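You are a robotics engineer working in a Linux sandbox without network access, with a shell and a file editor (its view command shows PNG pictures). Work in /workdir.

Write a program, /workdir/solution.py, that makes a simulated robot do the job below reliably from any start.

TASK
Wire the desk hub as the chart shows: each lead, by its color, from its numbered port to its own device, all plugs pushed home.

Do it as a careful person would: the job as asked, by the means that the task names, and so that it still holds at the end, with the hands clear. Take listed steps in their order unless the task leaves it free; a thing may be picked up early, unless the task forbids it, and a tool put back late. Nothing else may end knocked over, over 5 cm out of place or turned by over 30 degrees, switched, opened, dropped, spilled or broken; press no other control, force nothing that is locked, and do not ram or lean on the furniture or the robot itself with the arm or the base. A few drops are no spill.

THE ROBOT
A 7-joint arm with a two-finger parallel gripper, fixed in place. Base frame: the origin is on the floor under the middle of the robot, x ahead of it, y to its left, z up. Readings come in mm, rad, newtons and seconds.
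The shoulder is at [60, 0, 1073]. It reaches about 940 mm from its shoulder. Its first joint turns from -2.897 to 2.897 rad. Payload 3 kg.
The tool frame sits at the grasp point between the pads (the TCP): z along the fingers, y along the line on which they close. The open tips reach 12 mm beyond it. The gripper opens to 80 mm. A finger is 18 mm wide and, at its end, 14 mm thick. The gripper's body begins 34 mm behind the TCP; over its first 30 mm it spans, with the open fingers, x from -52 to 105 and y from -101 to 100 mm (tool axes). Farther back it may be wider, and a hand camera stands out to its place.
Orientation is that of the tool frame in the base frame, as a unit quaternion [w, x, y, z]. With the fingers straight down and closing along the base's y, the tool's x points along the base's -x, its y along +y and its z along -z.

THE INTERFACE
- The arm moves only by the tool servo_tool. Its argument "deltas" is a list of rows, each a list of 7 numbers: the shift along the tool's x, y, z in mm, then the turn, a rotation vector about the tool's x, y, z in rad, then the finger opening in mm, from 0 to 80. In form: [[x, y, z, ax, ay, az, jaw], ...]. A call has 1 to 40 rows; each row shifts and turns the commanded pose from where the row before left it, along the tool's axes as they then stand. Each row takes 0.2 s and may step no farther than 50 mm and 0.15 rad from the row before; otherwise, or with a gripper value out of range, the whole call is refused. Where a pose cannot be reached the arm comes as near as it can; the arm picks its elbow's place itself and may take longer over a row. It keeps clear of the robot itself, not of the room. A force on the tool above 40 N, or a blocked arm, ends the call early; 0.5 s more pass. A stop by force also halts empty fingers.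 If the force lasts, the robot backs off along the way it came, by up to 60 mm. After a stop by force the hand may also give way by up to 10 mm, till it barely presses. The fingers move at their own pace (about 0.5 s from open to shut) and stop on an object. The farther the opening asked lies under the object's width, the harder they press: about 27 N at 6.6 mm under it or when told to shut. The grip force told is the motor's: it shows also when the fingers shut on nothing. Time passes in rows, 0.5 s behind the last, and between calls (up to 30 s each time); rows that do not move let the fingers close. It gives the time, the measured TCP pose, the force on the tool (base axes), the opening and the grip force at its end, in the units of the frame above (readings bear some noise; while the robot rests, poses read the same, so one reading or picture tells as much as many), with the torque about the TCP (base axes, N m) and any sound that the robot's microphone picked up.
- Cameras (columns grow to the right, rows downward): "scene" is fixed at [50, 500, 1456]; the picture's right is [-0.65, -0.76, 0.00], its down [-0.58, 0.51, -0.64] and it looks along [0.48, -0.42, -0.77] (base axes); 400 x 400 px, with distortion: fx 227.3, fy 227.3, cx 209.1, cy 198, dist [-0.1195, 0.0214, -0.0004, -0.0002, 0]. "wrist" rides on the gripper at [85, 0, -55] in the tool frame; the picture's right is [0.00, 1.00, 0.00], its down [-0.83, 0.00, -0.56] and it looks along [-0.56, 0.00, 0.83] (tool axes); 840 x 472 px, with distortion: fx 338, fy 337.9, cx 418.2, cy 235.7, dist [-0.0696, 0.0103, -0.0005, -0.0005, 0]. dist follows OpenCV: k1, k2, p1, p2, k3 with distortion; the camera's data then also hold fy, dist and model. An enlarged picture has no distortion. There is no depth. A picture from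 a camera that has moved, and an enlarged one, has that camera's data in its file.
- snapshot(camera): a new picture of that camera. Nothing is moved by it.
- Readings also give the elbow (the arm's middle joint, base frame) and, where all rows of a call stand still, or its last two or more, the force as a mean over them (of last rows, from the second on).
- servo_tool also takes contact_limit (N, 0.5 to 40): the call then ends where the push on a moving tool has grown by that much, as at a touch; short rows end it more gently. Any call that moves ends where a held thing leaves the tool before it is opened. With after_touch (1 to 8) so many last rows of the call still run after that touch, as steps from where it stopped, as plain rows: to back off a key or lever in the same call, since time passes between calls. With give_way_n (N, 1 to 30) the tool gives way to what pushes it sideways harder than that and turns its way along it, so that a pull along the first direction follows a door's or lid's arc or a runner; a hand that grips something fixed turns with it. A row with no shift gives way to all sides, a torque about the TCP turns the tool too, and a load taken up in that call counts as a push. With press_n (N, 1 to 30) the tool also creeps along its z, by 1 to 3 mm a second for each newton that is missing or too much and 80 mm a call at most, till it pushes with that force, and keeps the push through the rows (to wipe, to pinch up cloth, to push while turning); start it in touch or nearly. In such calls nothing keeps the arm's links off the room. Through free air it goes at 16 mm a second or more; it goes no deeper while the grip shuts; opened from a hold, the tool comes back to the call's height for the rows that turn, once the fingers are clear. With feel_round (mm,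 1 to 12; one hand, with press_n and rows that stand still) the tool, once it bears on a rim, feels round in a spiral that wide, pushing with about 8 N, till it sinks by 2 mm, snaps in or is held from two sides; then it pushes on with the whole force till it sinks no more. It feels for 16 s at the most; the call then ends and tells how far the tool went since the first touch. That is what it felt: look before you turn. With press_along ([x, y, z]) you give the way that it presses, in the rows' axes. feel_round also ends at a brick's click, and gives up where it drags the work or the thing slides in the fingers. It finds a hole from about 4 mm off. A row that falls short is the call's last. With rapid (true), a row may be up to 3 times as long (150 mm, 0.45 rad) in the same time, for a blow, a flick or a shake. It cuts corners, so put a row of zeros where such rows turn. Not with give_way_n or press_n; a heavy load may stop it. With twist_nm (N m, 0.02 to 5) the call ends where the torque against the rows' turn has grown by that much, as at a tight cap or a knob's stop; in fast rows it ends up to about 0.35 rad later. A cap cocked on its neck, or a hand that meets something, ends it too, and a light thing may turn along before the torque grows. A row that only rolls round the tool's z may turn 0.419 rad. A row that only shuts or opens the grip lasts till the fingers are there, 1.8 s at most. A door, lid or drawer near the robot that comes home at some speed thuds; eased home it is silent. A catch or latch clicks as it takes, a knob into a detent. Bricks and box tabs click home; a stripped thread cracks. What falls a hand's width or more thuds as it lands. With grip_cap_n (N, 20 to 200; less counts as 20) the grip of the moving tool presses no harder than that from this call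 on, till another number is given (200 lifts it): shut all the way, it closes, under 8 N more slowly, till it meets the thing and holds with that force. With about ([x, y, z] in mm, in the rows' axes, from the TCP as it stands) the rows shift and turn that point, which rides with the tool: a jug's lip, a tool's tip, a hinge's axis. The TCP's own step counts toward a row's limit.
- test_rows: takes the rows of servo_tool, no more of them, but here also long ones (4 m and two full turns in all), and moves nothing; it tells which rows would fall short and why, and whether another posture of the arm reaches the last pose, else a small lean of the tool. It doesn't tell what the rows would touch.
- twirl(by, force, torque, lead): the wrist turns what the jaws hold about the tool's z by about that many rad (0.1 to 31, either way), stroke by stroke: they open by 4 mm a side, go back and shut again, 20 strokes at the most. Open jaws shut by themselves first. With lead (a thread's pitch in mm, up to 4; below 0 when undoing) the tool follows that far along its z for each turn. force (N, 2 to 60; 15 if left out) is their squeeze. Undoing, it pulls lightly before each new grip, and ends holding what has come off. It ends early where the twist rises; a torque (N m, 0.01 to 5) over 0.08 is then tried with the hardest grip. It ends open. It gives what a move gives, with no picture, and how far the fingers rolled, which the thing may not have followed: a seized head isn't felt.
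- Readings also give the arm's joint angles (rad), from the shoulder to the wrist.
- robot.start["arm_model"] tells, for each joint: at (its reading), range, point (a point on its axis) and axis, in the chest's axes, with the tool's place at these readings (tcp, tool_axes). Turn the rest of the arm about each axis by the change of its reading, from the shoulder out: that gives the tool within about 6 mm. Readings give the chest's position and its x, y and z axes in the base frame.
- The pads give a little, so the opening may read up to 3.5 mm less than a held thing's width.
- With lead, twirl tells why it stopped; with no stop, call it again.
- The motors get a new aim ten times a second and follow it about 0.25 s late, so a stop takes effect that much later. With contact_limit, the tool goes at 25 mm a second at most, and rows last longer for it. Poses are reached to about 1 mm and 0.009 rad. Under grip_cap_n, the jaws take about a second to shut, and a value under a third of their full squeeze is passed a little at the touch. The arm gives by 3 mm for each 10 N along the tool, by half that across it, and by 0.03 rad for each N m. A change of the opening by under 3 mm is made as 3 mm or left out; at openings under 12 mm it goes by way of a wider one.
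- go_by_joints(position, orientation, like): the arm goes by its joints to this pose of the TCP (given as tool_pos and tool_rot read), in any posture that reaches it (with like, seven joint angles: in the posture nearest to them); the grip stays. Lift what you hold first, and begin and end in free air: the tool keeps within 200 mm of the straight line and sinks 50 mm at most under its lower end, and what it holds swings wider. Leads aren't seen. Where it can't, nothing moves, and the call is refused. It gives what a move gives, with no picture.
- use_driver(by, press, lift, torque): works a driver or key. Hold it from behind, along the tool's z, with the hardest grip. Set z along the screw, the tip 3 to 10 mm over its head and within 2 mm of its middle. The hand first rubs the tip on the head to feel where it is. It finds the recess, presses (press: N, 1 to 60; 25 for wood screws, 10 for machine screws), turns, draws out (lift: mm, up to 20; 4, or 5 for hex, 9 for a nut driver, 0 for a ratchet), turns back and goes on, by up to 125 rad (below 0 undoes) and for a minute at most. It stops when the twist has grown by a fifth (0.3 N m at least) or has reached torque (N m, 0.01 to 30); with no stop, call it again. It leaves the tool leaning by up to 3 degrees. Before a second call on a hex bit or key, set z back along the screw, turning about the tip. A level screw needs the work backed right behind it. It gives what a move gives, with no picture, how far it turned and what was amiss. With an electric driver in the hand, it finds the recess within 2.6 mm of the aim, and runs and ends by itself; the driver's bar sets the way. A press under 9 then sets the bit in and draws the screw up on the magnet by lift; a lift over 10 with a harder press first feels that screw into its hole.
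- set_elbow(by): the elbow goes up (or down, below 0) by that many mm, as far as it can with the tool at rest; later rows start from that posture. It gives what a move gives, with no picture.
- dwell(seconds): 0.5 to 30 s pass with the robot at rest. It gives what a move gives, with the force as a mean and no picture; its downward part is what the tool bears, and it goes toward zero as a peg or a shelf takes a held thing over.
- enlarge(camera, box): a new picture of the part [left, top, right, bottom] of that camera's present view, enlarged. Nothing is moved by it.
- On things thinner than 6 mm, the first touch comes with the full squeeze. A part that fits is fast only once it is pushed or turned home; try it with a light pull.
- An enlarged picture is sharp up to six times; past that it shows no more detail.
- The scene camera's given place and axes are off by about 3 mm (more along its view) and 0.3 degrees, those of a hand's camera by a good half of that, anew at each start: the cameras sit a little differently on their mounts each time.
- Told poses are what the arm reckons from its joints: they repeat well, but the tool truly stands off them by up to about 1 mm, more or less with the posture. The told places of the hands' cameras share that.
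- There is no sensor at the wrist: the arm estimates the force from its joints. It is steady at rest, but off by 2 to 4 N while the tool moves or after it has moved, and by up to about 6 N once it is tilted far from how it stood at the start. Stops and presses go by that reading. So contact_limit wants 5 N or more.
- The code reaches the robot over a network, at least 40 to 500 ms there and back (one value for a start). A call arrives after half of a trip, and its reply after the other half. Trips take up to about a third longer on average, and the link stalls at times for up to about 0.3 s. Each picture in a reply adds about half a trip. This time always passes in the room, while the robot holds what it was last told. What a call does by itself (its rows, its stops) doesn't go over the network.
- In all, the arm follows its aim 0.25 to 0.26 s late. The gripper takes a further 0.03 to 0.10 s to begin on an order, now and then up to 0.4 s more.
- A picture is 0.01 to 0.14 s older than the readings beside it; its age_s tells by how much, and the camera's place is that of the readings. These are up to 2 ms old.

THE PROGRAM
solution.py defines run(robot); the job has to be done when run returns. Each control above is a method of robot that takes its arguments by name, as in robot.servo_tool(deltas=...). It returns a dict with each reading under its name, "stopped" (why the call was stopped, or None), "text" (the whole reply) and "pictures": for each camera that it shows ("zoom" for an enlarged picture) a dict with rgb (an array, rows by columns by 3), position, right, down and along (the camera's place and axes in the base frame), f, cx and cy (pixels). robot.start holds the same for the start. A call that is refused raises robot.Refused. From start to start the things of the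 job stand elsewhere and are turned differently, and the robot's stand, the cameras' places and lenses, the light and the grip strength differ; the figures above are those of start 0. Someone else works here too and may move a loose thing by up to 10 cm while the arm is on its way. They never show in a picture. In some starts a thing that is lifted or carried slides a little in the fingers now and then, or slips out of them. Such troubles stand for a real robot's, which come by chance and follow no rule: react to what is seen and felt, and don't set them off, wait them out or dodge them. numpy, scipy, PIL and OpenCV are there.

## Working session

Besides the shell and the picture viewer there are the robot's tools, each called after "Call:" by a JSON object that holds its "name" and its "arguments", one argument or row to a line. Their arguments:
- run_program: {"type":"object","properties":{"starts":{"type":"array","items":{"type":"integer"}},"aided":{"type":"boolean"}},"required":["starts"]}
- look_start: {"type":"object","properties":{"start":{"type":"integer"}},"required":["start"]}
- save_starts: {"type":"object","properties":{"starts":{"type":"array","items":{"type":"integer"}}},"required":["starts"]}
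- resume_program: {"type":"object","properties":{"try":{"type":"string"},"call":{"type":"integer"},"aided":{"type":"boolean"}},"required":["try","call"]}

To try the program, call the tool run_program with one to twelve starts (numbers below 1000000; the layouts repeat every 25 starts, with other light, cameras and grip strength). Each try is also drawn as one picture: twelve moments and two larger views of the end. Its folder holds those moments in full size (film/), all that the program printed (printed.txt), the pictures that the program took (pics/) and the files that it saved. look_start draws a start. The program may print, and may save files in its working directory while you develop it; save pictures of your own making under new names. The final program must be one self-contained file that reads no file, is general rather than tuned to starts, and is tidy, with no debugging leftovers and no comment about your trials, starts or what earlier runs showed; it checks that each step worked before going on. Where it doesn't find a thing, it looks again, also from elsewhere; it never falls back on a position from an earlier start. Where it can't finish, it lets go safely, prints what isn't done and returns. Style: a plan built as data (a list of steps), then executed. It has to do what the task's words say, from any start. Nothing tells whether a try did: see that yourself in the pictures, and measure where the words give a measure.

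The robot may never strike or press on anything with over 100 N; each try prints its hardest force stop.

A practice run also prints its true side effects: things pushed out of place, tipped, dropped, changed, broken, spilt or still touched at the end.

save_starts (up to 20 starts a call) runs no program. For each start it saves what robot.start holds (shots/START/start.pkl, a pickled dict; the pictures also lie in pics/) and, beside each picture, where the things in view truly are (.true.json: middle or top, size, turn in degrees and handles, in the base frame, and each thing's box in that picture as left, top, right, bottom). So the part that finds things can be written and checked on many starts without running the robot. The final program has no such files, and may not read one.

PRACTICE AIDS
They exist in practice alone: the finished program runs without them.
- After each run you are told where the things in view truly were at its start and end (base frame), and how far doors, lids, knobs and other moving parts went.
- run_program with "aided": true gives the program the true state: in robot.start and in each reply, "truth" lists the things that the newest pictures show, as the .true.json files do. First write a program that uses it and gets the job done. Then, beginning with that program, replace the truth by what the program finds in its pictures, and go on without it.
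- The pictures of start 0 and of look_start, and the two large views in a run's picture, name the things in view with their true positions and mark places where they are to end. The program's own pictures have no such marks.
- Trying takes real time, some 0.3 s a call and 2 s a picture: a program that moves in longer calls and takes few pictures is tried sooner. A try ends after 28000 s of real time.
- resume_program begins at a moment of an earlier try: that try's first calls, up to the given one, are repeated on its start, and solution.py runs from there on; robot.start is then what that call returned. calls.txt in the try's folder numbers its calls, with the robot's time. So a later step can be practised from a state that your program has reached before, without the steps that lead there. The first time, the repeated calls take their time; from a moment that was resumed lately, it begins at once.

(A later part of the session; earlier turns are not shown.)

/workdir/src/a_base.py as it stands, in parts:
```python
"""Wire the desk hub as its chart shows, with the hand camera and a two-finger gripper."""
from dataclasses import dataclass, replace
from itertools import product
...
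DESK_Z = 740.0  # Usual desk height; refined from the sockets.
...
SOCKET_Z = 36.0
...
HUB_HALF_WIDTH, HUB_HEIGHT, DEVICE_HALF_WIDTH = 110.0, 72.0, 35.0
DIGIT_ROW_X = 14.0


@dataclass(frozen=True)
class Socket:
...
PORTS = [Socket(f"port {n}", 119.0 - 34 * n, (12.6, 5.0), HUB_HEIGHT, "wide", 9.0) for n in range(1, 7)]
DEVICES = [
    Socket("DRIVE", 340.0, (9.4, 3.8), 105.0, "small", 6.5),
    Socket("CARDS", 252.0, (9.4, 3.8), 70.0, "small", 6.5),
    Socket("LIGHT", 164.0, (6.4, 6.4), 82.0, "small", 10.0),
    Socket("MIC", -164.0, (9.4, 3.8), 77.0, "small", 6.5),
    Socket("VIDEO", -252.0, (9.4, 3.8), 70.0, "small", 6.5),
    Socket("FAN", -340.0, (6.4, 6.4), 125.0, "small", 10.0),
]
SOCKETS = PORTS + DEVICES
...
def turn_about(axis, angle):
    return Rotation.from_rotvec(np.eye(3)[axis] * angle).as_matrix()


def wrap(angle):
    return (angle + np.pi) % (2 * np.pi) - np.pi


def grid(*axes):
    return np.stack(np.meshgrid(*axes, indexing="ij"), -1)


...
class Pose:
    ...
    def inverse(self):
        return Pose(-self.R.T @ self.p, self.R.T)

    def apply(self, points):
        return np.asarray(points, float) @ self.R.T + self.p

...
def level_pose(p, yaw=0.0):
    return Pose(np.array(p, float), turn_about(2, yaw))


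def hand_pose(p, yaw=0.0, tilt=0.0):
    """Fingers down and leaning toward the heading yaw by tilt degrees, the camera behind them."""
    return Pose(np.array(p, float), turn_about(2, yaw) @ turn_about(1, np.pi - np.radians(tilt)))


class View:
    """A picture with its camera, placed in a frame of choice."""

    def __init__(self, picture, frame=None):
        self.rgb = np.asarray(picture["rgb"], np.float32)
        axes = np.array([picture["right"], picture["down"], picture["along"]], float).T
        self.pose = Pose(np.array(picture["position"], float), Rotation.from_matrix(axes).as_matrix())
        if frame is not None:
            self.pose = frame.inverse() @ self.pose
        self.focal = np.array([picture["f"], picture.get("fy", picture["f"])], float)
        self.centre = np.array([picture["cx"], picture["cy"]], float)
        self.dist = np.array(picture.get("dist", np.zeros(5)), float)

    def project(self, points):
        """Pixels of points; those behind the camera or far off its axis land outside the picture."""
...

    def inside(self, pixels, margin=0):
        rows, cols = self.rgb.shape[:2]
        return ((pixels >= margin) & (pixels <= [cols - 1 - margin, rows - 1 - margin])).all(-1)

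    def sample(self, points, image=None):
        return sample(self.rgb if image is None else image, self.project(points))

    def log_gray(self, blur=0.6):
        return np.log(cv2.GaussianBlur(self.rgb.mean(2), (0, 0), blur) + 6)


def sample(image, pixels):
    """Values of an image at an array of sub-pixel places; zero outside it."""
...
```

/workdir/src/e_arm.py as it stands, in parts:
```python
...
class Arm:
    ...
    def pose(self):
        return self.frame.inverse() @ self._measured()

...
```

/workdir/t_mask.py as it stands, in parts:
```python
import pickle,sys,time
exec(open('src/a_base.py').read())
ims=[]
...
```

View /workdir/view/a.png

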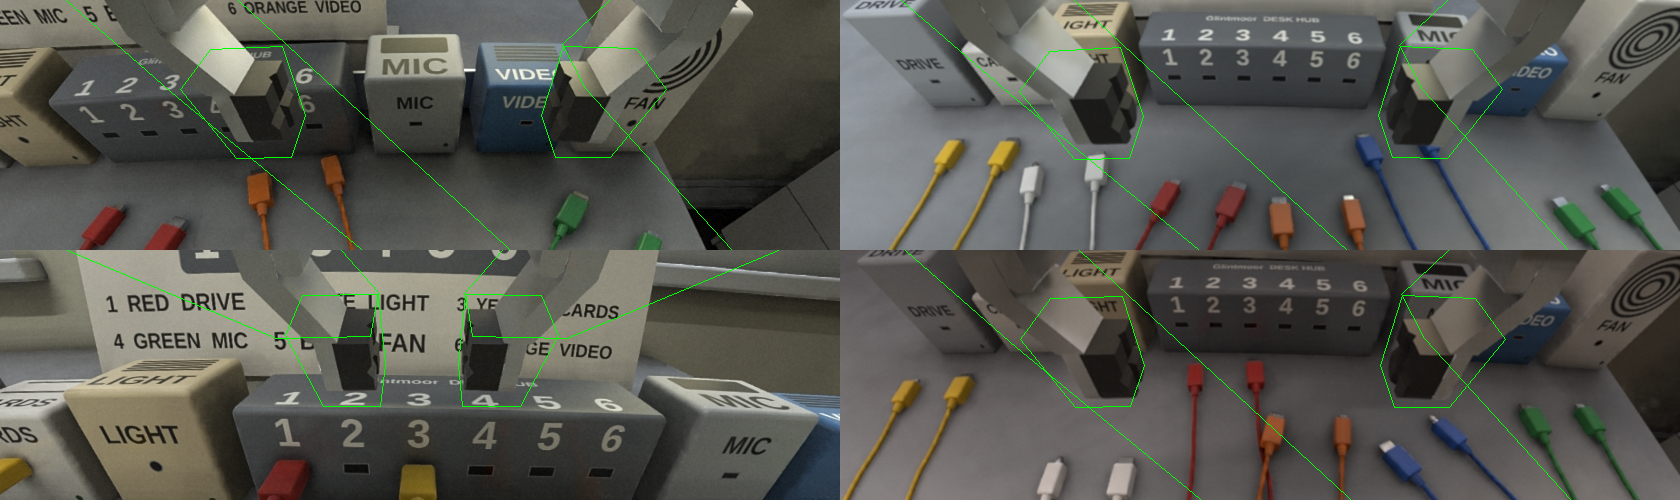

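```bash
cd /workdir && python3 - <<'E'
import re
s=open('src/a_base.py').read()
s=s.replace('''    def inside(self, pixels, margin=0):
        rows, cols = self.rgb.shape[:2]
        return ((pixels >= margin) & (pixels <= [cols - 1 - margin, rows - 1 - margin])).all(-1)
''','''    def inside(self, pixels):
        rows, cols = self.rgb.shape[:2]
        return ((pixels >= 0) & (pixels <= [cols - 1, rows - 1])).all(-1)

    def clear(self, pixels):
        """Which pixels lie in the picture and short of the band that the fingers reach into."""
        return self.inside(pixels) & (pixels[..., 1] < self.centre[1] + FINGER_BAND * self.focal[1])

    def moved(self, frame=None, mount=None):
        """The same picture in another frame, or with its camera corrected in its own axes."""
        view = copy(self)
        view.pose = (frame or STILL).inverse() @ self.pose @ (mount or STILL)
        return view
''')
s=s.replace('''    """A picture with its camera, placed in a frame of choice."""

    def __init__(self, picture, frame=None):''','''    """A picture with its camera."""

    def __init__(self, picture):''')
s=s.replace('''        if frame is not None:
            self.pose = frame.inverse() @ self.pose
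''','')
s=s.replace('''def hand_pose(''','''def small_pose(values):
    return Pose(np.array(values[:3], float), Rotation.from_rotvec(values[3:6]).as_matrix())


STILL = level_pose([0, 0, 0])


def hand_pose(''')
s=s.replace("from dataclasses import","from copy import copy\nfrom dataclasses import")
s=s.replace("DIGIT_ROW_X = 14.0\n","DIGIT_ROW_X = 14.0\n\nFINGER_BAND = 0.24  # Tangent of the angle below the wrist camera's axis where the fingertips begin.\n")
open('src/a_base.py','w').write(s)
E
cat > src/b2_fit.py <<'E'


def socket_centre(socket):
    return np.array([0.0, socket.y, SOCKET_Z])


def search_rig(views):
    """The shift and turn of the rig frame that puts the most sockets on dark spots, and how dark."""
    inner = grid([0], [-0.25, 0, 0.25], [0]).reshape(-1, 3)
    ring = np.array([[0, -1, 0], [0, 1, 0], [0, 0, -1], [0, 0, 1]], float)
    shifts = grid(np.arange(-10, 10.1), np.arange(-12, 12.1), [0]).reshape(-1, 3)
    yaws = np.radians(np.arange(-5, 5.01, 0.15))
    scores = np.zeros((len(yaws), len(shifts)))
    grays = [view.log_gray(1.0) for view in views]
    for socket in SOCKETS:
        centre, size = socket_centre(socket), np.array([0, *socket.size])
        nearest = np.argmin([np.linalg.norm(view.pose.p - centre) for view in views])
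        probes = centre + np.vstack([inner * size, ring * (size / 2 + 4)])
        turned = np.array([level_pose([0, 0, 0], yaw).apply(probes) for yaw in yaws])
        values = views[nearest].sample(turned[:, None] + shifts[:, None], grays[nearest])
        scores += np.clip(values[..., 3:].min(-1) - values[..., :3].mean(-1), 0, 0.4) / len(SOCKETS)
    i, j = np.unravel_index(scores.argmax(), scores.shape)
    return level_pose(shifts[j], yaws[i]), scores[i, j]


def sight_socket(view, socket, reach=5.0):
    """The pixel of a socket's middle, or None where no dark opening shows near its place."""
    cell, size = 0.25, np.array(socket.size)
    axes = [np.arange(-round(half / cell), round(half / cell) + 1) * cell for half in size / 2 + 3 + reach]
    points = socket_centre(socket) + grid([0], *axes)[0]
    pixels = view.project(points)
    if not view.clear(pixels).all() or abs(view.pose.p[1] - socket.y) > -1.1 * view.pose.p[0]:
        return None
    pad = round(reach / cell)
    offsets = np.abs(grid(axes[0][pad:-pad], axes[1][pad:-pad]))
    template = 1 / (1 + np.exp(-2 * (offsets - size / 2).max(-1)))
    match = cv2.matchTemplate(sample(view.log_gray(), pixels), template.astype(np.float32), cv2.TM_CCOEFF_NORMED)
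    if match.max() < 0.6:
        return None
    middle = np.array(ndimage.center_of_mass(np.maximum(match - match.max() + 0.03, 0))) * cell - reach
    return view.project(socket_centre(socket) + [0, *middle]) if np.abs(middle).max() < reach - 0.5 else None


def fit_rig(views, rig, mount):
    """Refine the rig's pose and the camera's seat on the hand from sockets seen in base-frame views."""
    sightings = [(view, socket, sight_socket(view.moved(rig, mount), socket)) for view in views for socket in SOCKETS]
    sightings = [sighting for sighting in sightings if sighting[2] is not None]

    def poses(values):
        return rig @ level_pose(values[:3], values[3]), small_pose(values[4:])

    def residuals(values):
        frame, seat = poses(values)
        misses = [view.moved(frame, seat).project(socket_centre(socket)) - pixel for view, socket, pixel in sightings]
        priors = np.r_[(frame.p[2] - DESK_Z) / DZ, values[4:] / MOUNT_SPREAD]
        return np.r_[np.ravel(misses) / 0.5, priors]

    fit = least_squares(residuals, np.zeros(10), x_scale=[1, 1, 1, 0.003, *MOUNT_SPREAD], loss="soft_l1", f_scale=2)
    fit_rig.res = (sightings, fit)
    return *poses(fit.x), {socket for _, socket, _ in sightings}
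E
cat > t_rig.py <<'E'
import pickle,sys,time
for f in('a_base','b_rig','b2_fit'): exec(open(f'src/{f}.py').read())
MOUNT_SPREAD=np.array([1.5,1.5,2.5,.003,.003,.003]); DZ=float(sys.argv[1])
STARTS=[0,1,3,6,7,8,12,13,16,17,18,22]
np.set_printoptions(precision=2,suppress=True,linewidth=200)
allres={k.name:[] for k in SOCKETS}; out={}
for s in STARTS:
    log=pickle.load(open(f'runs/008_start{s}/log.pkl','rb')); rig=Pose(*log['rig']); t=time.time()
    V={k:View(v[0]) for k,v in log.items() if k!='rig' and not k.startswith('around')}
    d,sc=search_rig([V[k].moved(rig) for k in('front0','front250','front-250')]); rig=rig@d; mount=STILL
    for i in range(2): rig,mount,seen=fit_rig(list(V.values()),rig,mount)
    si,fit=fit_rig.res; r=fit.fun[:2*len(si)].reshape(-1,2)*.5
    for (v,k,p),e in zip(si,r):
        if any(v is V[t] for t in('front0','front250','front-250')): allres[k.name].append(e)
    sd=np.sqrt(np.diag(np.linalg.inv(fit.jac.T@fit.jac)))
    print(s,round(sc,2),len(si),len(seen),'rig',rig.p,round(np.degrees(rig.yaw),2),'mount',mount.p,np.degrees(Rotation.from_matrix(mount.R).as_rotvec()),'rms',r.std(0),'sd',sd[4:7],round(time.time()-t,1))
    out[s]=(rig.p,rig.R,mount.p,mount.R)
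for k,v in allres.items(): print(k,np.mean(v,0),np.std(v,0))
pickle.dump(out,open('rigs.pkl','wb'))
E
python3 t_rig.py 5; python3 t_rig.py 0.5 | head -12
```

```text
0 0.4 29 12 rig [645.54 350.45 738.72] 45.05 mount [-0.05 -2.48 -0.87] [-0.11  0.11 -0.15] rms [1.04 0.26] sd [1.5  1.42 1.32] 1.0
1 0.4 28 12 rig [682.05 382.53 739.77] 44.94 mount [ 0.   -1.93 -0.76] [-0.06 -0.11 -0.08] rms [0.83 0.1 ] sd [1.5  1.34 1.29] 0.9
3 0.4 28 12 rig [260.23 653.85 740.64] 90.01 mount [-0.01 -1.13 -1.52] [-0.01  0.09 -0.16] rms [0.9  0.24] sd [1.5  1.22 1.28] 0.9
6 0.4 30 12 rig [361.94 604.05 739.57] 90.03 mount [-0.04 -1.65 -5.  ] [ 0.03 -0.01  0.11] rms [0.75 0.2 ] sd [1.5  1.22 1.33] 0.9
7 0.4 28 12 rig [259.86 652.8  740.9 ] 89.93 mount [-0.01 -0.74 -4.46] [ 0.06 -0.13  0.14] rms [0.93 0.09] sd [1.5  1.19 1.4 ] 0.9
8 0.4 29 12 rig [ 277.32 -576.75  739.42] -45.05 mount [-0.04 -2.9  -1.78] [-0.1   0.06 -0.2 ] rms [0.92 0.1 ] sd [1.5  1.47 1.31] 0.9
12 0.4 29 12 rig [685.64 384.03 737.75] 44.87 mount [-0.01 -1.69 -0.29] [-0.1   0.12 -0.04] rms [1.31 0.41] sd [1.5  1.34 1.3 ] 0.9
13 0.4 28 12 rig [ 313.75 -540.06  739.32] -45.03 mount [-0.01 -2.93 -0.19] [-0.12 -0.1   0.1 ] rms [0.93 0.12] sd [1.5  1.5  1.33] 0.9
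16 0.37 28 12 rig [261.73 653.83 741.04] 89.89 mount [-0.09 -3.75 -2.38] [-0.09  0.44  0.08] rms [1.66 0.23] sd [1.5  1.67 1.34] 0.9
17 0.4 28 12 rig [309.34 653.05 741.21] 89.93 mount [-0.05 -1.83 -4.44] [ 0.04 -0.11  0.05] rms [0.87 0.22] sd [1.5  1.33 1.39] 0.9
18 0.4 28 12 rig [ 603.78 -157.5   742.03] 0.31 mount [-0.02 -0.91 -0.47] [-0.04  0.26  0.09] rms [0.95 0.4 ] sd [1.5  1.25 1.3 ] 0.9
22 0.4 29 12 rig [682.59 382.71 737.9 ] 44.92 mount [ 0.02 -0.44 -1.94] [-0.    0.01  0.09] rms [0.7  0.14] sd [1.5  1.17 1.31] 0.9
port 1 [-0.28  0.03] [0.48 0.23]
port 2 [-0.34  0.1 ] [0.54 0.29]
port 3 [-0.13  0.03] [0.23 0.25]
port 4 [-0.04 -0.08] [0.17 0.27]
port 5 [ 0.11 -0.06] [0.5  0.37]
port 6 [ 0.1  -0.04] [0.5  0.32]
DRIVE [-1.8  -0.06] [0.71 0.14]
CARDS [-1.9   0.04] [0.46 0.17]
LIGHT [-1.67  0.04] [0.54 0.22]
MIC [1.33 0.  ] [0.6  0.36]
VIDEO [ 1.79 -0.05] [0.71 0.24]
FAN [1.58 0.08] [0.92 0.19]
0 0.4 29 12 rig [645.58 350.48 739.91] 45.05 mount [-0.05 -1.82 -1.48] [-0.19  0.11 -0.15] rms [1.05 0.26] sd [1.5  0.96 1.01] 0.9
1 0.4 28 12 rig [682.06 382.54 739.98] 44.94 mount [ 0.   -1.81 -0.87] [-0.08 -0.11 -0.08] rms [0.83 0.1 ] sd [1.5  0.93 0.98] 0.9
3 0.4 28 12 rig [260.22 653.85 740.05] 90.01 mount [-0.   -1.45 -1.21] [ 0.03  0.09 -0.16] rms [0.9  0.24] sd [1.5  0.9  0.95] 0.9
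6 0.4 30 12 rig [361.95 604.03 739.97] 90.03 mount [-0.04 -1.45 -5.22] [ 0.01 -0.02  0.1 ] rms [0.75 0.2 ] sd [1.5  0.85 0.91] 0.9
7 0.4 28 12 rig [259.87 652.86 740.07] 89.93 mount [-0.01 -1.14 -3.96] [ 0.13 -0.13  0.14] rms [0.93 0.09] sd [1.5  0.92 0.99] 0.9
8 0.4 29 12 rig [ 277.35 -576.78  739.96] -45.06 mount [-0.04 -2.58 -2.04] [-0.13  0.05 -0.2 ] rms [0.92 0.1 ] sd [1.5  0.99 1.01] 0.9
12 0.4 29 12 rig [685.61 383.97 739.84] 44.86 mount [-0.01 -0.65 -1.45] [-0.25  0.12 -0.04] rms [1.32 0.41] sd [1.5  0.92 0.97] 0.9
13 0.4 28 12 rig [ 313.79 -540.09  739.96] -45.03 mount [-0.01 -2.55 -0.49] [-0.17 -0.1   0.1 ] rms [0.94 0.12] sd [1.5  1.   1.02] 0.9
16 0.37 28 12 rig [261.74 653.68 740.06] 89.89 mount [-0.09 -4.41 -1.99] [-0.03  0.44  0.08] rms [1.65 0.23] sd [1.5  1.08 1.08] 0.9
17 0.4 28 12 rig [309.34 653.04 740.09] 89.93 mount [-0.06 -2.44 -3.84] [ 0.12 -0.11  0.05] rms [0.86 0.22] sd [1.5  1.01 1.06] 0.9
18 0.4 28 12 rig [ 603.71 -157.51  740.17] 0.31 mount [-0.03 -1.96  0.49] [0.09 0.26 0.1 ] rms [0.95 0.4 ] sd [1.5  1.   1.04] 0.9
22 0.4 29 12 rig [682.5  382.61 739.83] 44.92 mount [ 0.02  0.47 -3.09] [-0.14  0.    0.09] rms [0.7  0.14] sd [1.5  0.9  0.97] 0.8
```

```bash
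cd /workdir && sed -i 's/340.0, (9.4/341.0, (9.4/; s/252.0, (9.4/253.0, (9.4/; s/164.0, (6.4/165.0, (6.4/; s/164.0, (9.4/165.0, (9.4/; s/340.0, (6.4/341.0, (6.4/' src/a_base.py && grep -n 'Socket("' src/a_base.py && cat >> t_rig.py <<'E'
for s in (12,16):
    log=pickle.load(open(f'runs/008_start{s}/log.pkl','rb')); rig=Pose(*out[s][:2]); mount=Pose(*out[s][2:])
    for k,v in log.items():
        if k=='rig' or k.startswith('around'): continue
        v=View(v[0]).moved(rig,mount)
        print(s,k,[(q.name[-5:],*(v.project(socket_centre(q))-p).round(1).tolist()) for q in SOCKETS for p in [sight_socket(v,q)] if p is not None])
E
python3 t_rig.py 5
```

```text
38:    Socket("DRIVE", 341.0, (9.4, 3.8), 105.0, "small", 6.5),
39:    Socket("CARDS", 253.0, (9.4, 3.8), 70.0, "small", 6.5),
40:    Socket("LIGHT", 165.0, (6.4, 6.4), 82.0, "small", 10.0),
41:    Socket("MIC", -165.0, (9.4, 3.8), 77.0, "small", 6.5),
42:    Socket("VIDEO", -253.0, (9.4, 3.8), 70.0, "small", 6.5),
43:    Socket("FAN", -341.0, (6.4, 6.4), 125.0, "small", 10.0),
0 0.4 29 12 rig [647.38 351.73 739.39] 45.05 mount [-0.03 -0.49  0.28] [-0.07  0.05 -0.14] rms [0.42 0.25] sd [1.5  1.13 1.26] 0.9
1 0.4 28 12 rig [683.31 384.42 740.13] 44.96 mount [ 0.01 -0.19  0.45] [-0.02 -0.05 -0.09] rms [0.14 0.08] sd [1.5  1.12 1.25] 0.9
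3 0.4 28 12 rig [259.99 655.99 740.78] 90.02 mount [ 0.06  0.44 -0.24] [ 0.05  0.1  -0.15] rms [0.28 0.25] sd [1.5  1.14 1.26] 0.9
6 0.4 30 12 rig [361.55 606.44 739.54] 90.05 mount [-0.01  0.09 -3.37] [0.13 0.02 0.1 ] rms [0.11 0.2 ] sd [1.5  1.09 1.33] 0.9
7 0.4 28 12 rig [259.72 655.03 740.72] 89.94 mount [-0.04  0.73 -2.92] [ 0.15 -0.11  0.14] rms [0.26 0.08] sd [1.5  1.16 1.41] 0.9
8 0.4 29 12 rig [ 279.16 -578.2   739.94] -45.04 mount [-0.01 -0.92 -0.49] [-0.04  0.09 -0.2 ] rms [0.24 0.09] sd [1.5  1.15 1.24] 0.9
12 0.4 29 12 rig [687.13 385.55 737.75] 44.9 mount [ 0.01 -0.31  0.92] [-0.05  0.14 -0.06] rms [0.72 0.45] sd [1.5  1.16 1.28] 0.9
13 0.4 28 12 rig [ 315.48 -541.6   739.9 ] -45.02 mount [-0.01 -1.01  0.97] [-0.09 -0.08  0.11] rms [0.26 0.13] sd [1.5  1.18 1.29] 0.9
16 0.4 28 12 rig [261.77 656.33 741.76] 89.89 mount [-0.08 -1.6  -1.14] [-0.05  0.42  0.09] rms [0.99 0.24] sd [1.5  1.28 1.27] 0.9
17 0.4 28 12 rig [308.65 655.26 741.42] 89.95 mount [-0.03 -0.15 -3.13] [ 0.1  -0.02  0.04] rms [0.35 0.21] sd [1.5  1.13 1.35] 0.9
18 0.4 28 12 rig [ 605.64 -157.35  742.05] 0.29 mount [-0.04  0.23  0.47] [-0.02  0.26  0.11] rms [0.55 0.44] sd [1.5  1.19 1.29] 0.9
22 0.4 29 12 rig [683.88 384.41 738.05] 44.93 mount [-0.03  1.14 -0.68] [0.06 0.05 0.09] rms [0.21 0.14] sd [1.5  1.21 1.29] 0.9
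port 1 [-0.17  0.02] [0.33 0.25]
port 2 [-0.17  0.1 ] [0.36 0.31]
port 3 [-0.01  0.02] [0.23 0.25]
port 4 [ 0.06 -0.07] [0.21 0.26]
port 5 [ 0.03 -0.06] [0.41 0.4 ]
port 6 [ 0.05 -0.04] [0.38 0.34]
DRIVE [-0.55 -0.1 ] [0.68 0.14]
CARDS [-0.4   0.03] [0.43 0.19]
LIGHT [-0.36  0.03] [0.41 0.24]
MIC [0.06 0.  ] [0.38 0.39]
VIDEO [ 0.39 -0.04] [0.63 0.27]
FAN [0.43 0.1 ] [0.87 0.21]
12 chart [('ort 1', -0.4, 0.1), ('ort 2', -0.6, -0.0), ('ort 3', -0.0, -0.0), ('ort 4', -0.4, -0.0), ('ort 5', -0.4, 0.0), ('ort 6', -0.3, -0.0), ('CARDS', -0.4, -0.0), ('LIGHT', -0.4, -0.0), ('MIC', -0.2, 0.1), ('VIDEO', -0.2, 0.1)]
12 front0 [('ort 1', -0.2, -0.2), ('ort 2', -0.3, -0.3), ('ort 3', -0.3, -0.5), ('ort 4', -0.4, -0.6), ('ort 5', -0.3, -0.7), ('ort 6', -0.4, -0.8), ('LIGHT', -0.1, 0.1), ('MIC', -0.2, -1.0)]
12 front250 [('ort 1', 0.2, -0.0), ('ort 2', 0.3, -0.0), ('ort 3', 0.5, 0.0), ('DRIVE', -0.4, 0.0), ('CARDS', -0.4, 0.0), ('LIGHT', -0.1, 0.1)]
12 front-250 [('ort 5', 1.1, 0.9), ('ort 6', 1.1, 0.7), ('MIC', 1.2, 0.9), ('VIDEO', 1.6, 0.6), ('FAN', 2.5, 0.7)]
12 survey0 []
12 survey1 []
12 survey2 []
12 survey3 []
12 survey4 []
16 chart [('ort 1', 0.4, -0.2), ('ort 2', 0.4, -0.1), ('ort 3', 0.5, -0.0), ('ort 4', 0.5, 0.1), ('ort 5', 0.8, 0.0), ('ort 6', 0.5, 0.1), ('CARDS', -0.2, -0.2), ('LIGHT', 0.1, -0.1), ('MIC', 0.5, 0.2), ('VIDEO', 0.3, -0.0)]
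16 front0 [('ort 1', -0.8, 0.0), ('ort 2', -0.1, 0.1), ('ort 3', -0.2, 0.1), ('ort 4', 0.0, 0.3), ('ort 5', 0.1, 0.3), ('ort 6', 0.2, 0.3), ('LIGHT', -1.6, 0.1), ('MIC', 0.1, 0.3)]
16 front250 [('ort 1', -1.2, 0.2), ('ort 2', -1.2, 0.4), ('DRIVE', -2.7, -0.3), ('CARDS', -1.7, -0.1), ('LIGHT', -1.3, 0.2)]
16 front-250 [('ort 5', 0.2, -0.5), ('ort 6', 0.4, -0.3), ('MIC', 1.0, -0.4), ('VIDEO', 1.7, -0.5), ('FAN', 1.9, -0.2)]
16 survey0 []
16 survey1 []
16 survey2 []
16 survey3 []
16 survey4 []
```

```bash
cd /workdir && python3 t_rig.py 2 >/dev/null; cat > t_chart0.py <<'E'
import pickle,sys,time
for f in('a_base',): exec(open(f'src/{f}.py').read())
R=pickle.load(open('rigs.pkl','rb'))
np.set_printoptions(precision=1,suppress=True,linewidth=200)
ims=[]
for s in R:
    log=pickle.load(open(f'runs/008_start{s}/log.pkl','rb')); rig=Pose(*R[s][:2])
    v=View(log['chart'][0]).moved(rig)
    t=[t for k in log if k!='rig' for t in log[k][4] if 'chart' in t['name']][0]
    print(s,rig.inverse().apply(t['centre']),t.get('size'),round(t['yaw']+90-np.degrees(rig.yaw),1),t.get('tilt'))
    a=np.radians(14); P=grid(np.arange(380,40,-1.),np.arange(320,-320,-1.))
    P=np.stack([160+(P[...,0]-172)*np.tan(a),P[...,1],P[...,0]],-1)
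    ims.append(v.sample(P))
cv2.imwrite('view/a.png',np.clip(np.vstack([np.hstack(ims[i:i+3]) for i in range(0,12,3)]),0,255).astype(np.uint8)[:,:,::-1])
E
python3 t_chart0.py
```

```text
0 [156.3  63.3 172.4] [420.0, 121.0, 343.0] -3.0 0Traceback (most recent call last):
  File "/workdir/t_chart0.py", line 9, in <module>
    t=[t for k in log if k!='rig' for t in log[k][4] if 'chart' in t['name']][0]
      ~~~~~~~~~~~~~~~~~~~~~~~~~~~~~~~~~~~~~~~~~~~~~~~~~~~~~~~~~~~~~~~~~~~~~~~^^^
IndexError: list index out of range
```

View /workdir/view/a.png

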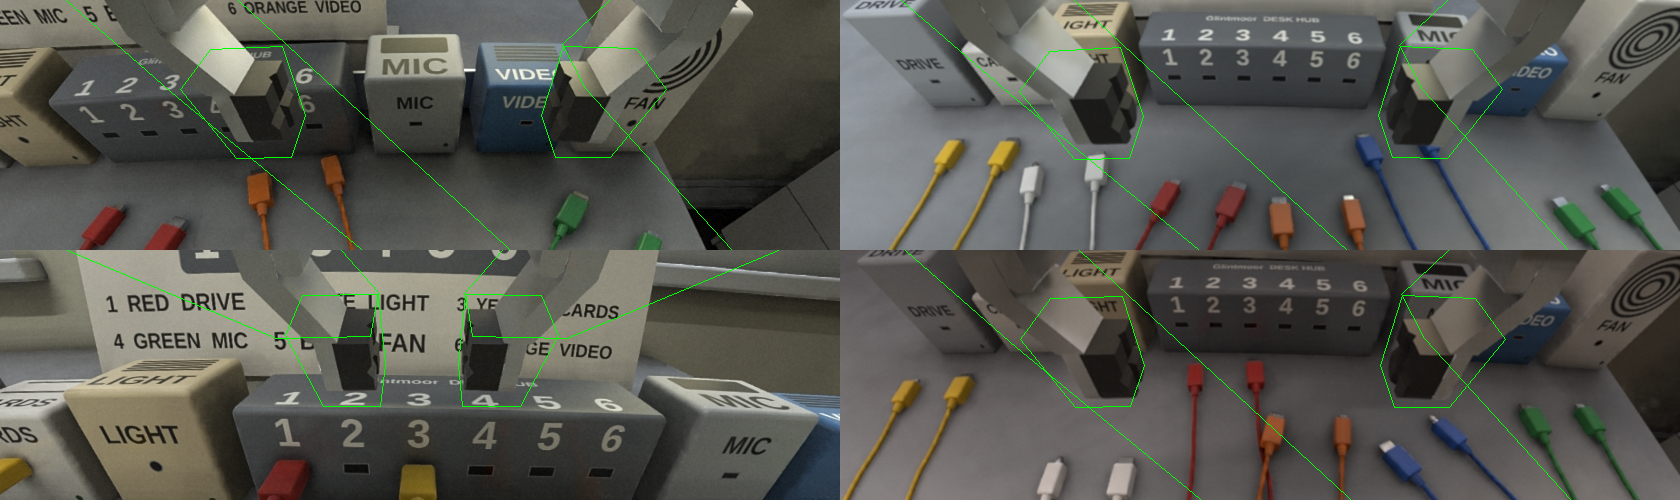

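```bash
cd /workdir && python3 - <<'E'
s=open('t_chart0.py').read()
s=s.replace("if 'chart' in t['name']][0]\n    print","if 'chart' in t['name']]\n    for t in t[:1]: print")
open('t_chart0.py','w').write(s)
E
rm view/a.png; python3 t_chart0.py
```

```text
0 [156.3  63.3 172.4] [420.0, 121.0, 343.0] -3.0 0
8 [177.9  45.4 172. ] [420.0, 121.0, 343.0] 6.0 0
12 [149.5  -9.9 173.5] [420.0, 121.0, 343.0] -2.9 0
17 [185.7 -16.2 171.1] [420.0, 121.0, 343.0] -1.0 0
22 [179.4  15.4 173.2] [420.0, 121.0, 343.0] 4.1 0
```

View /workdir/view/a.png

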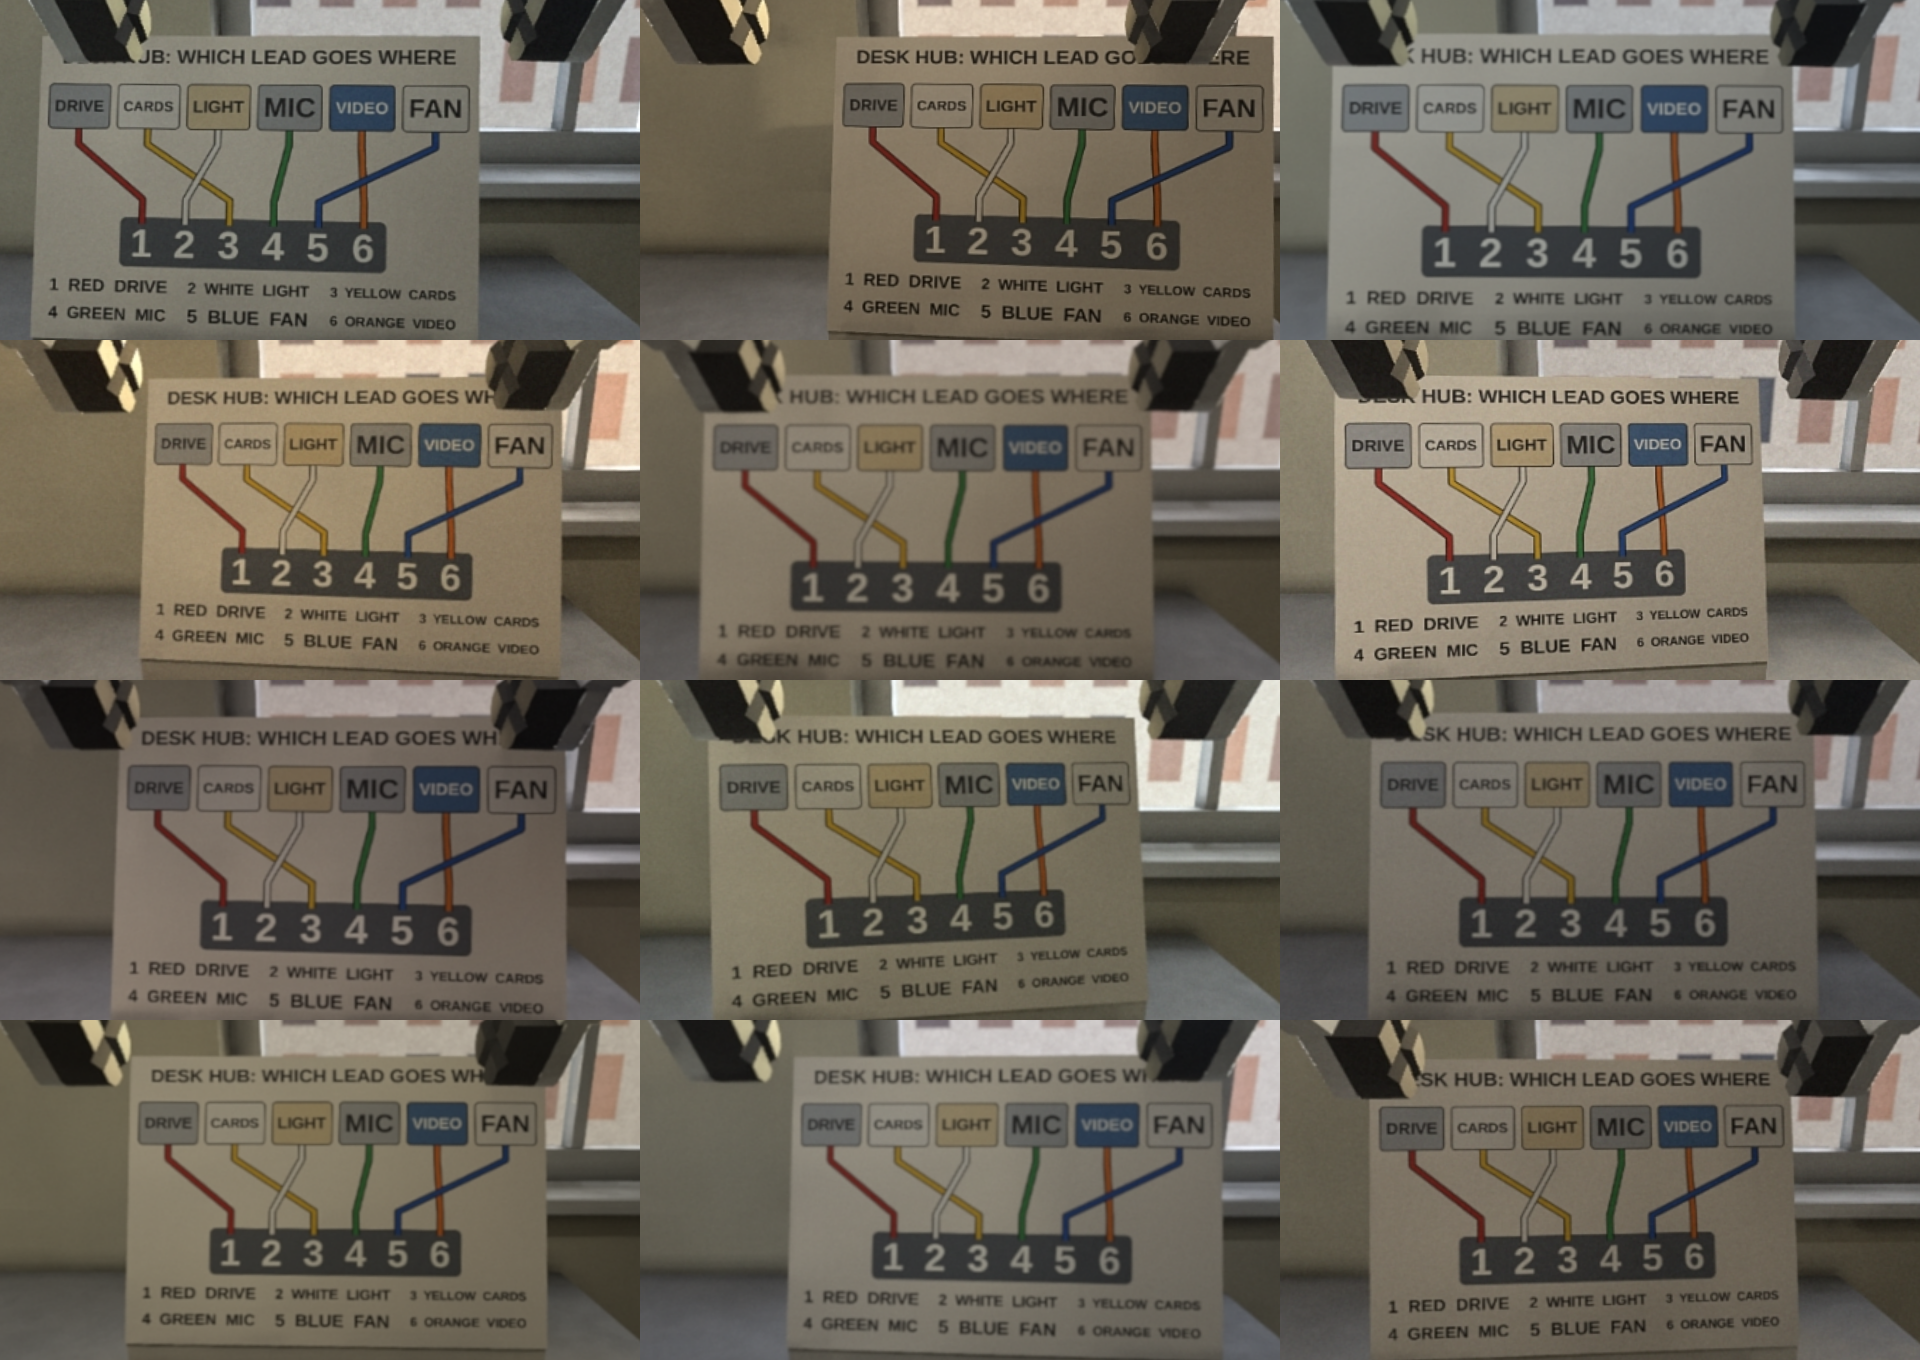

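```bash
cd /workdir && cat > t_hue.py <<'E'
import pickle,sys,time
for f in('a_base',): exec(open(f'src/{f}.py').read())
R=pickle.load(open('rigs.pkl','rb'))
np.set_printoptions(precision=2,suppress=True,linewidth=200)
from collections import defaultdict
H=defaultdict(list); errs=[]
for s in R:
    log=pickle.load(open(f'runs/008_start{s}/log.pkl','rb')); rig=Pose(*R[s][:2]); mount=Pose(*R[s][2:])
    tr={t['name']:t for k in log if k!='rig' for t in log[k][4] if 'plug' in t['name']}
    for k in log:
        if not k.startswith(('survey','front')): continue
        v=View(log[k][0]).moved(rig,mount)
        P=grid(np.arange(-300,-20,5.),np.arange(-380,380,5.),[0.])[:,:,0]; px=v.project(P); ok=v.clear(px)
        ref=np.median(sample(v.rgb,px)[ok],0)
        for n,t in tr.items():
            c=rig.inverse().apply(t['centre'])+[0,0,5]; p=v.project(c)
            if v.clear(p):
                q=sample(v.rgb,p[None])[0]/ref
                a,b=q[0]-(q[1]+q[2])/2,(q[1]-q[2])*.866
                H[n.split()[0]].append((np.degrees(np.arctan2(b,a)),np.hypot(a,b)/q.max(),q.mean(),ref.mean()))
for k,v in H.items():
    v=np.array(v); print(k,len(v)); print(np.percentile(v,[0,2,10,50,90,98,100],axis=0).T)
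E
python3 t_hue.py
```

```text
red 121
[[ -1.79   0.17   0.71   2.46   3.8    5.19   7.29]
 [  0.48   0.51   0.56   0.65   0.72   0.75   0.77]
 [  0.43   0.51   0.56   0.74   0.89   1.05   1.11]
 [ 69.39  70.82  82.24 102.22 132.53 156.51 170.88]]
white 102
[[-169.01 -143.29   34.8    54.92  118.68  163.88  178.85]
 [   0.      0.01    0.01    0.03    0.05    0.1     0.64]
 [   0.68    1.26    1.43    1.67    1.95    2.09    2.3 ]
 [  70.82   71.79   83.55  102.22  132.47  157.55  170.88]]
orange 125
[[ 18.97  19.53  20.4   22.58  24.05  24.53  25.48]
 [  0.41   0.5    0.55   0.64   0.68   0.71   0.73]
 [  0.64   0.68   0.76   0.98   1.15   1.25   1.41]
 [ 70.82  81.33  89.37 103.87 131.23 147.79 155.62]]
blue 54
[[-141.65 -139.57 -139.34 -137.93 -135.34   22.62   25.12]
 [   0.28    0.39    0.46    0.55    0.6     0.66    0.67]
 [   0.58    0.58    0.73    0.88    0.99    1.09    1.13]
 [  81.81   87.29   97.67  111.23  140.33  155.16  155.62]]
yellow 67
[[ 44.56  44.74  44.99  46.39  47.56  48.09  48.38]
 [  0.44   0.47   0.56   0.65   0.69   0.71   0.72]
 [  0.86   0.9    0.97   1.16   1.37   1.47   1.52]
 [ 71.79  74.89  85.63 101.46 130.21 149.53 155.62]]
green 78
[[116.39 119.   122.35 128.15 130.86 132.32 132.89]
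 [  0.27   0.31   0.34   0.45   0.5    0.52   0.52]
 [  0.45   0.49   0.65   0.78   0.91   1.01   1.03]
 [ 69.39  80.88  90.13 107.27 133.96 144.96 147.79]]
```

```bash
cd /workdir && cat > src/c_chart.py <<'E'


# ---------------------------------------------------------------- colors and the chart


def hue_and_saturation(rgb):
    a, b = rgb[..., 0] - (rgb[..., 1] + rgb[..., 2]) / 2, (rgb[..., 1] - rgb[..., 2]) * np.sqrt(0.75)
    return np.arctan2(b, a), np.hypot(a, b) / (rgb.max(-1) + 0.15)


def chart_points(across, heights):
    points = grid([0.0], across, heights)[0]
    points[..., 0] = (points[..., 2] - CHART_BAR[1]) * np.tan(CHART_LEAN)
    return points


def locate_chart(view):
    """The chart's pose, from the dark bar that carries its port numbers, and that bar's contrast."""
    half_width, middle, half_height = CHART_BAR
    across, up = np.linspace(-1, 1, 7), np.linspace(-0.6, 0.6, 3)

    def outline(margin):
        long_sides = chart_points(across * (half_width - 10), middle + np.array([-1, 1]) * (half_height + margin))
        short_sides = chart_points(np.array([-1, 1]) * (half_width + margin), middle + up * half_height)
        return np.vstack([long_sides.reshape(-1, 3), short_sides.reshape(-1, 3)])

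    gray, best = view.log_gray(), (0.0, None)
    places = grid(np.arange(80, 240, 4.0), np.arange(-140, 140, 2.0), [0]).reshape(-1, 1, 3)
    for yaw in np.radians(np.arange(-12, 12.1, 1.5)):
        inner, outer = (view.sample(places + outline(m) @ turn_about(2, yaw).T, gray) for m in (-3, 3))
        scores = np.clip(outer - inner, -0.2, 1.0).mean(-1)
        if scores.max() > best[0]:
            best = (scores.max(), level_pose(places[scores.argmax(), 0], yaw))
    return best


def read_line_ends(view, pitch, height):
    """The color of each of the six lines where they run upright, left to right; None if unclear."""
    costs = []
    for across in (2.5 - np.arange(6)) * pitch:
        paper = view.sample(chart_points(across + np.array([-18, -15, 15, 18]), [height])[:, 0])
        strip = view.sample(chart_points(across + np.arange(-7.0, 8), height + np.arange(-2.0, 3))).mean(1)
        hue, saturation = hue_and_saturation(strip / np.sort(paper, 0)[-2])
        hue, saturation = hue[saturation.argmax()], saturation.max()
        pale = np.clip((0.22 - saturation) / 0.1, 0, 1)
        costs.append([1 - pale if name == "white" else max(pale, min(abs(wrap(hue - HUES[name])) / 0.5, 1))
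                      for name in COLORS])
    lines, colors = linear_sum_assignment(costs)
    read_line_ends.c = np.array(costs)[lines, colors]
    return [COLORS[i] for i in colors] if np.array(costs)[lines, colors].max() < 0.7 else None


def read_chart(view):
    """The port and the device of each lead's color; None if the chart can't be read in this view."""
    contrast, sheet = locate_chart(view)
    if contrast < 0.3:
        return None
    ports, devices = (read_line_ends(view.moved(sheet), *ends) for ends in (CHART_PORT_ENDS, CHART_DEVICE_ENDS))
    if not ports or not devices:
        return None
    return {color: (PORTS[ports.index(color)], DEVICES[devices.index(color)]) for color in COLORS}
E
python3 - <<'E'
s=open('/workdir/src/a_base.py').read()
s=s.replace('''
FINGER_BAND''','''
# The chart leans back behind the hub. Its lines run from a row of device tiles, in the order
# in which the devices stand, down to a dark bar with the port numbers.
CHART_LEAN = np.radians(14)
CHART_BAR = (126.0, 147.0, 24.0)  # Half width, height of its middle, half height.
CHART_PORT_ENDS, CHART_DEVICE_ENDS = (42.0, 179.0), (67.3, 247.0)  # Pitch and height of the line ends.

HUES = dict(zip(("red", "orange", "yellow", "green", "blue"), np.radians([2.5, 22.5, 46.5, 128, -138])))
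COLORS = [*HUES, "white"]

MOUNT_SPREAD = np.array([1.5, 1.5, 2.5, 0.003, 0.003, 0.003])  # Doubt about the camera's seat, in its axes.
FINGER_BAND''')
open('/workdir/src/a_base.py','w').write(s)
s=open('/workdir/src/b2_fit.py').read().replace('/ DZ','/ 1.0'); open('/workdir/src/b2_fit.py','w').write(s)
E
python3 t_rig.py 1 > /dev/null; cat > t_chart.py <<'E'
import pickle,sys,time
for f in('a_base','c_chart'): exec(open(f'src/{f}.py').read())
R=pickle.load(open('rigs.pkl','rb'))
np.set_printoptions(precision=2,suppress=True,linewidth=200)
ims=[]
for s in R:
    log=pickle.load(open(f'runs/008_start{s}/log.pkl','rb')); rig=Pose(*R[s][:2]); t=time.time()
    v=View(log['chart'][0]).moved(rig,Pose(*R[s][2:]))
    c,sh=locate_chart(v); w=v.moved(sh)
    print(s,round(c,2),sh.p,np.degrees(sh.yaw).round(),read_line_ends(w,*CHART_PORT_ENDS),read_line_ends.c,read_line_ends(w,*CHART_DEVICE_ENDS),read_line_ends.c,round(time.time()-t,1))
    im=w.sample(chart_points(np.arange(220,-220,-1.),np.arange(310,100,-1.)).transpose(1,0,2))
    for p,h in(CHART_PORT_ENDS,CHART_DEVICE_ENDS):
        for a in (2.5-np.arange(6))*p: cv2.rectangle(im,(int(220-a-7),int(310-h-2)),(int(220-a+7),int(310-h+2)),(255,0,255))
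    ims.append(im)
cv2.imwrite('view/a.png',np.clip(np.vstack([np.hstack(ims[i:i+3]) for i in range(0,12,3)]),0,255).astype(np.uint8)[:,:,::-1])
E
python3 t_chart.py
```

```text
0 0.78 [124.  66.   0.] -3.0 ['red', 'white', 'yellow', 'green', 'blue', 'orange'] [0.05 0.   0.06 0.21 0.03 0.01] ['red', 'yellow', 'white', 'green', 'orange', 'blue'] [0.06 0.02 0.   0.3  0.   0.04] 0.3
1 0.79 [132. -82.   0.] -4.0 None [0.01 1.   0.   0.24 0.05 0.12] ['red', 'yellow', 'white', 'green', 'orange', 'blue'] [0.04 0.05 0.   0.2  0.01 0.07] 0.3
3 0.74 [104.  36.   0.] -2.0 ['red', 'white', 'yellow', 'green', 'blue', 'orange'] [0.04 0.   0.   0.23 0.02 0.01] ['red', 'yellow', 'white', 'green', 'orange', 'blue'] [0.06 0.01 0.   0.23 0.02 0.03] 0.3
6 0.76 [152. -24.   0.] -4.0 ['red', 'white', 'yellow', 'green', 'blue', 'orange'] [0.06 0.   0.01 0.11 0.1  0.02] ['red', 'yellow', 'white', 'green', 'orange', 'blue'] [0.02 0.   0.   0.12 0.06 0.09] 0.3
7 0.71 [116.  32.   0.] -2.0 ['red', 'white', 'yellow', 'green', 'blue', 'orange'] [0.01 0.   0.03 0.02 0.11 0.02] ['red', 'yellow', 'white', 'green', 'orange', 'blue'] [0.01 0.01 0.   0.01 0.03 0.1 ] 0.2
8 0.79 [144.  40.   0.] 6.0 ['red', 'white', 'yellow', 'green', 'blue', 'orange'] [0.04 0.   0.02 0.24 0.03 0.05] ['red', 'yellow', 'white', 'green', 'orange', 'blue'] [0.05 0.   0.   0.18 0.1  0.01] 0.2
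12 0.75 [120. -12.   0.] -3.0 ['red', 'white', 'yellow', 'green', 'blue', 'orange'] [0.   0.   0.04 0.16 0.02 0.03] ['red', 'yellow', 'white', 'green', 'orange', 'blue'] [0.04 0.01 0.   0.15 0.   0.05] 0.3
13 0.74 [140.  20.   0.] 7.0 ['red', 'white', 'yellow', 'green', 'blue', 'orange'] [0.   0.   0.01 0.1  0.04 0.03] ['red', 'yellow', 'white', 'green', 'orange', 'blue'] [0.   0.03 0.   0.17 0.   0.  ] 0.3
16 0.77 [124.  10.   0.] -0.0 ['red', 'white', 'yellow', 'green', 'blue', 'orange'] [0.02 0.   0.02 0.18 0.04 0.02] ['red', 'yellow', 'white', 'green', 'orange', 'blue'] [0.02 0.   0.   0.25 0.03 0.07] 0.3
17 0.76 [152. -14.   0.] -2.0 ['red', 'white', 'yellow', 'green', 'blue', 'orange'] [0.02 0.   0.01 0.12 0.1  0.01] ['red', 'yellow', 'white', 'green', 'orange', 'blue'] [0.   0.   0.   0.12 0.02 0.07] 0.3
18 0.69 [140. -36.   0.] -3.0 ['red', 'white', 'yellow', 'green', 'blue', 'orange'] [0.03 0.   0.03 0.14 0.06 0.05] ['red', 'yellow', 'white', 'green', 'orange', 'blue'] [0.03 0.01 0.   0.21 0.04 0.09] 0.3
22 0.75 [144.  12.   0.] 3.0 ['red', 'white', 'yellow', 'green', 'blue', 'orange'] [0.01 0.   0.1  0.05 0.04 0.03] ['red', 'yellow', 'white', 'green', 'orange', 'blue'] [0.02 0.02 0.   0.22 0.04 0.11] 0.3
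```

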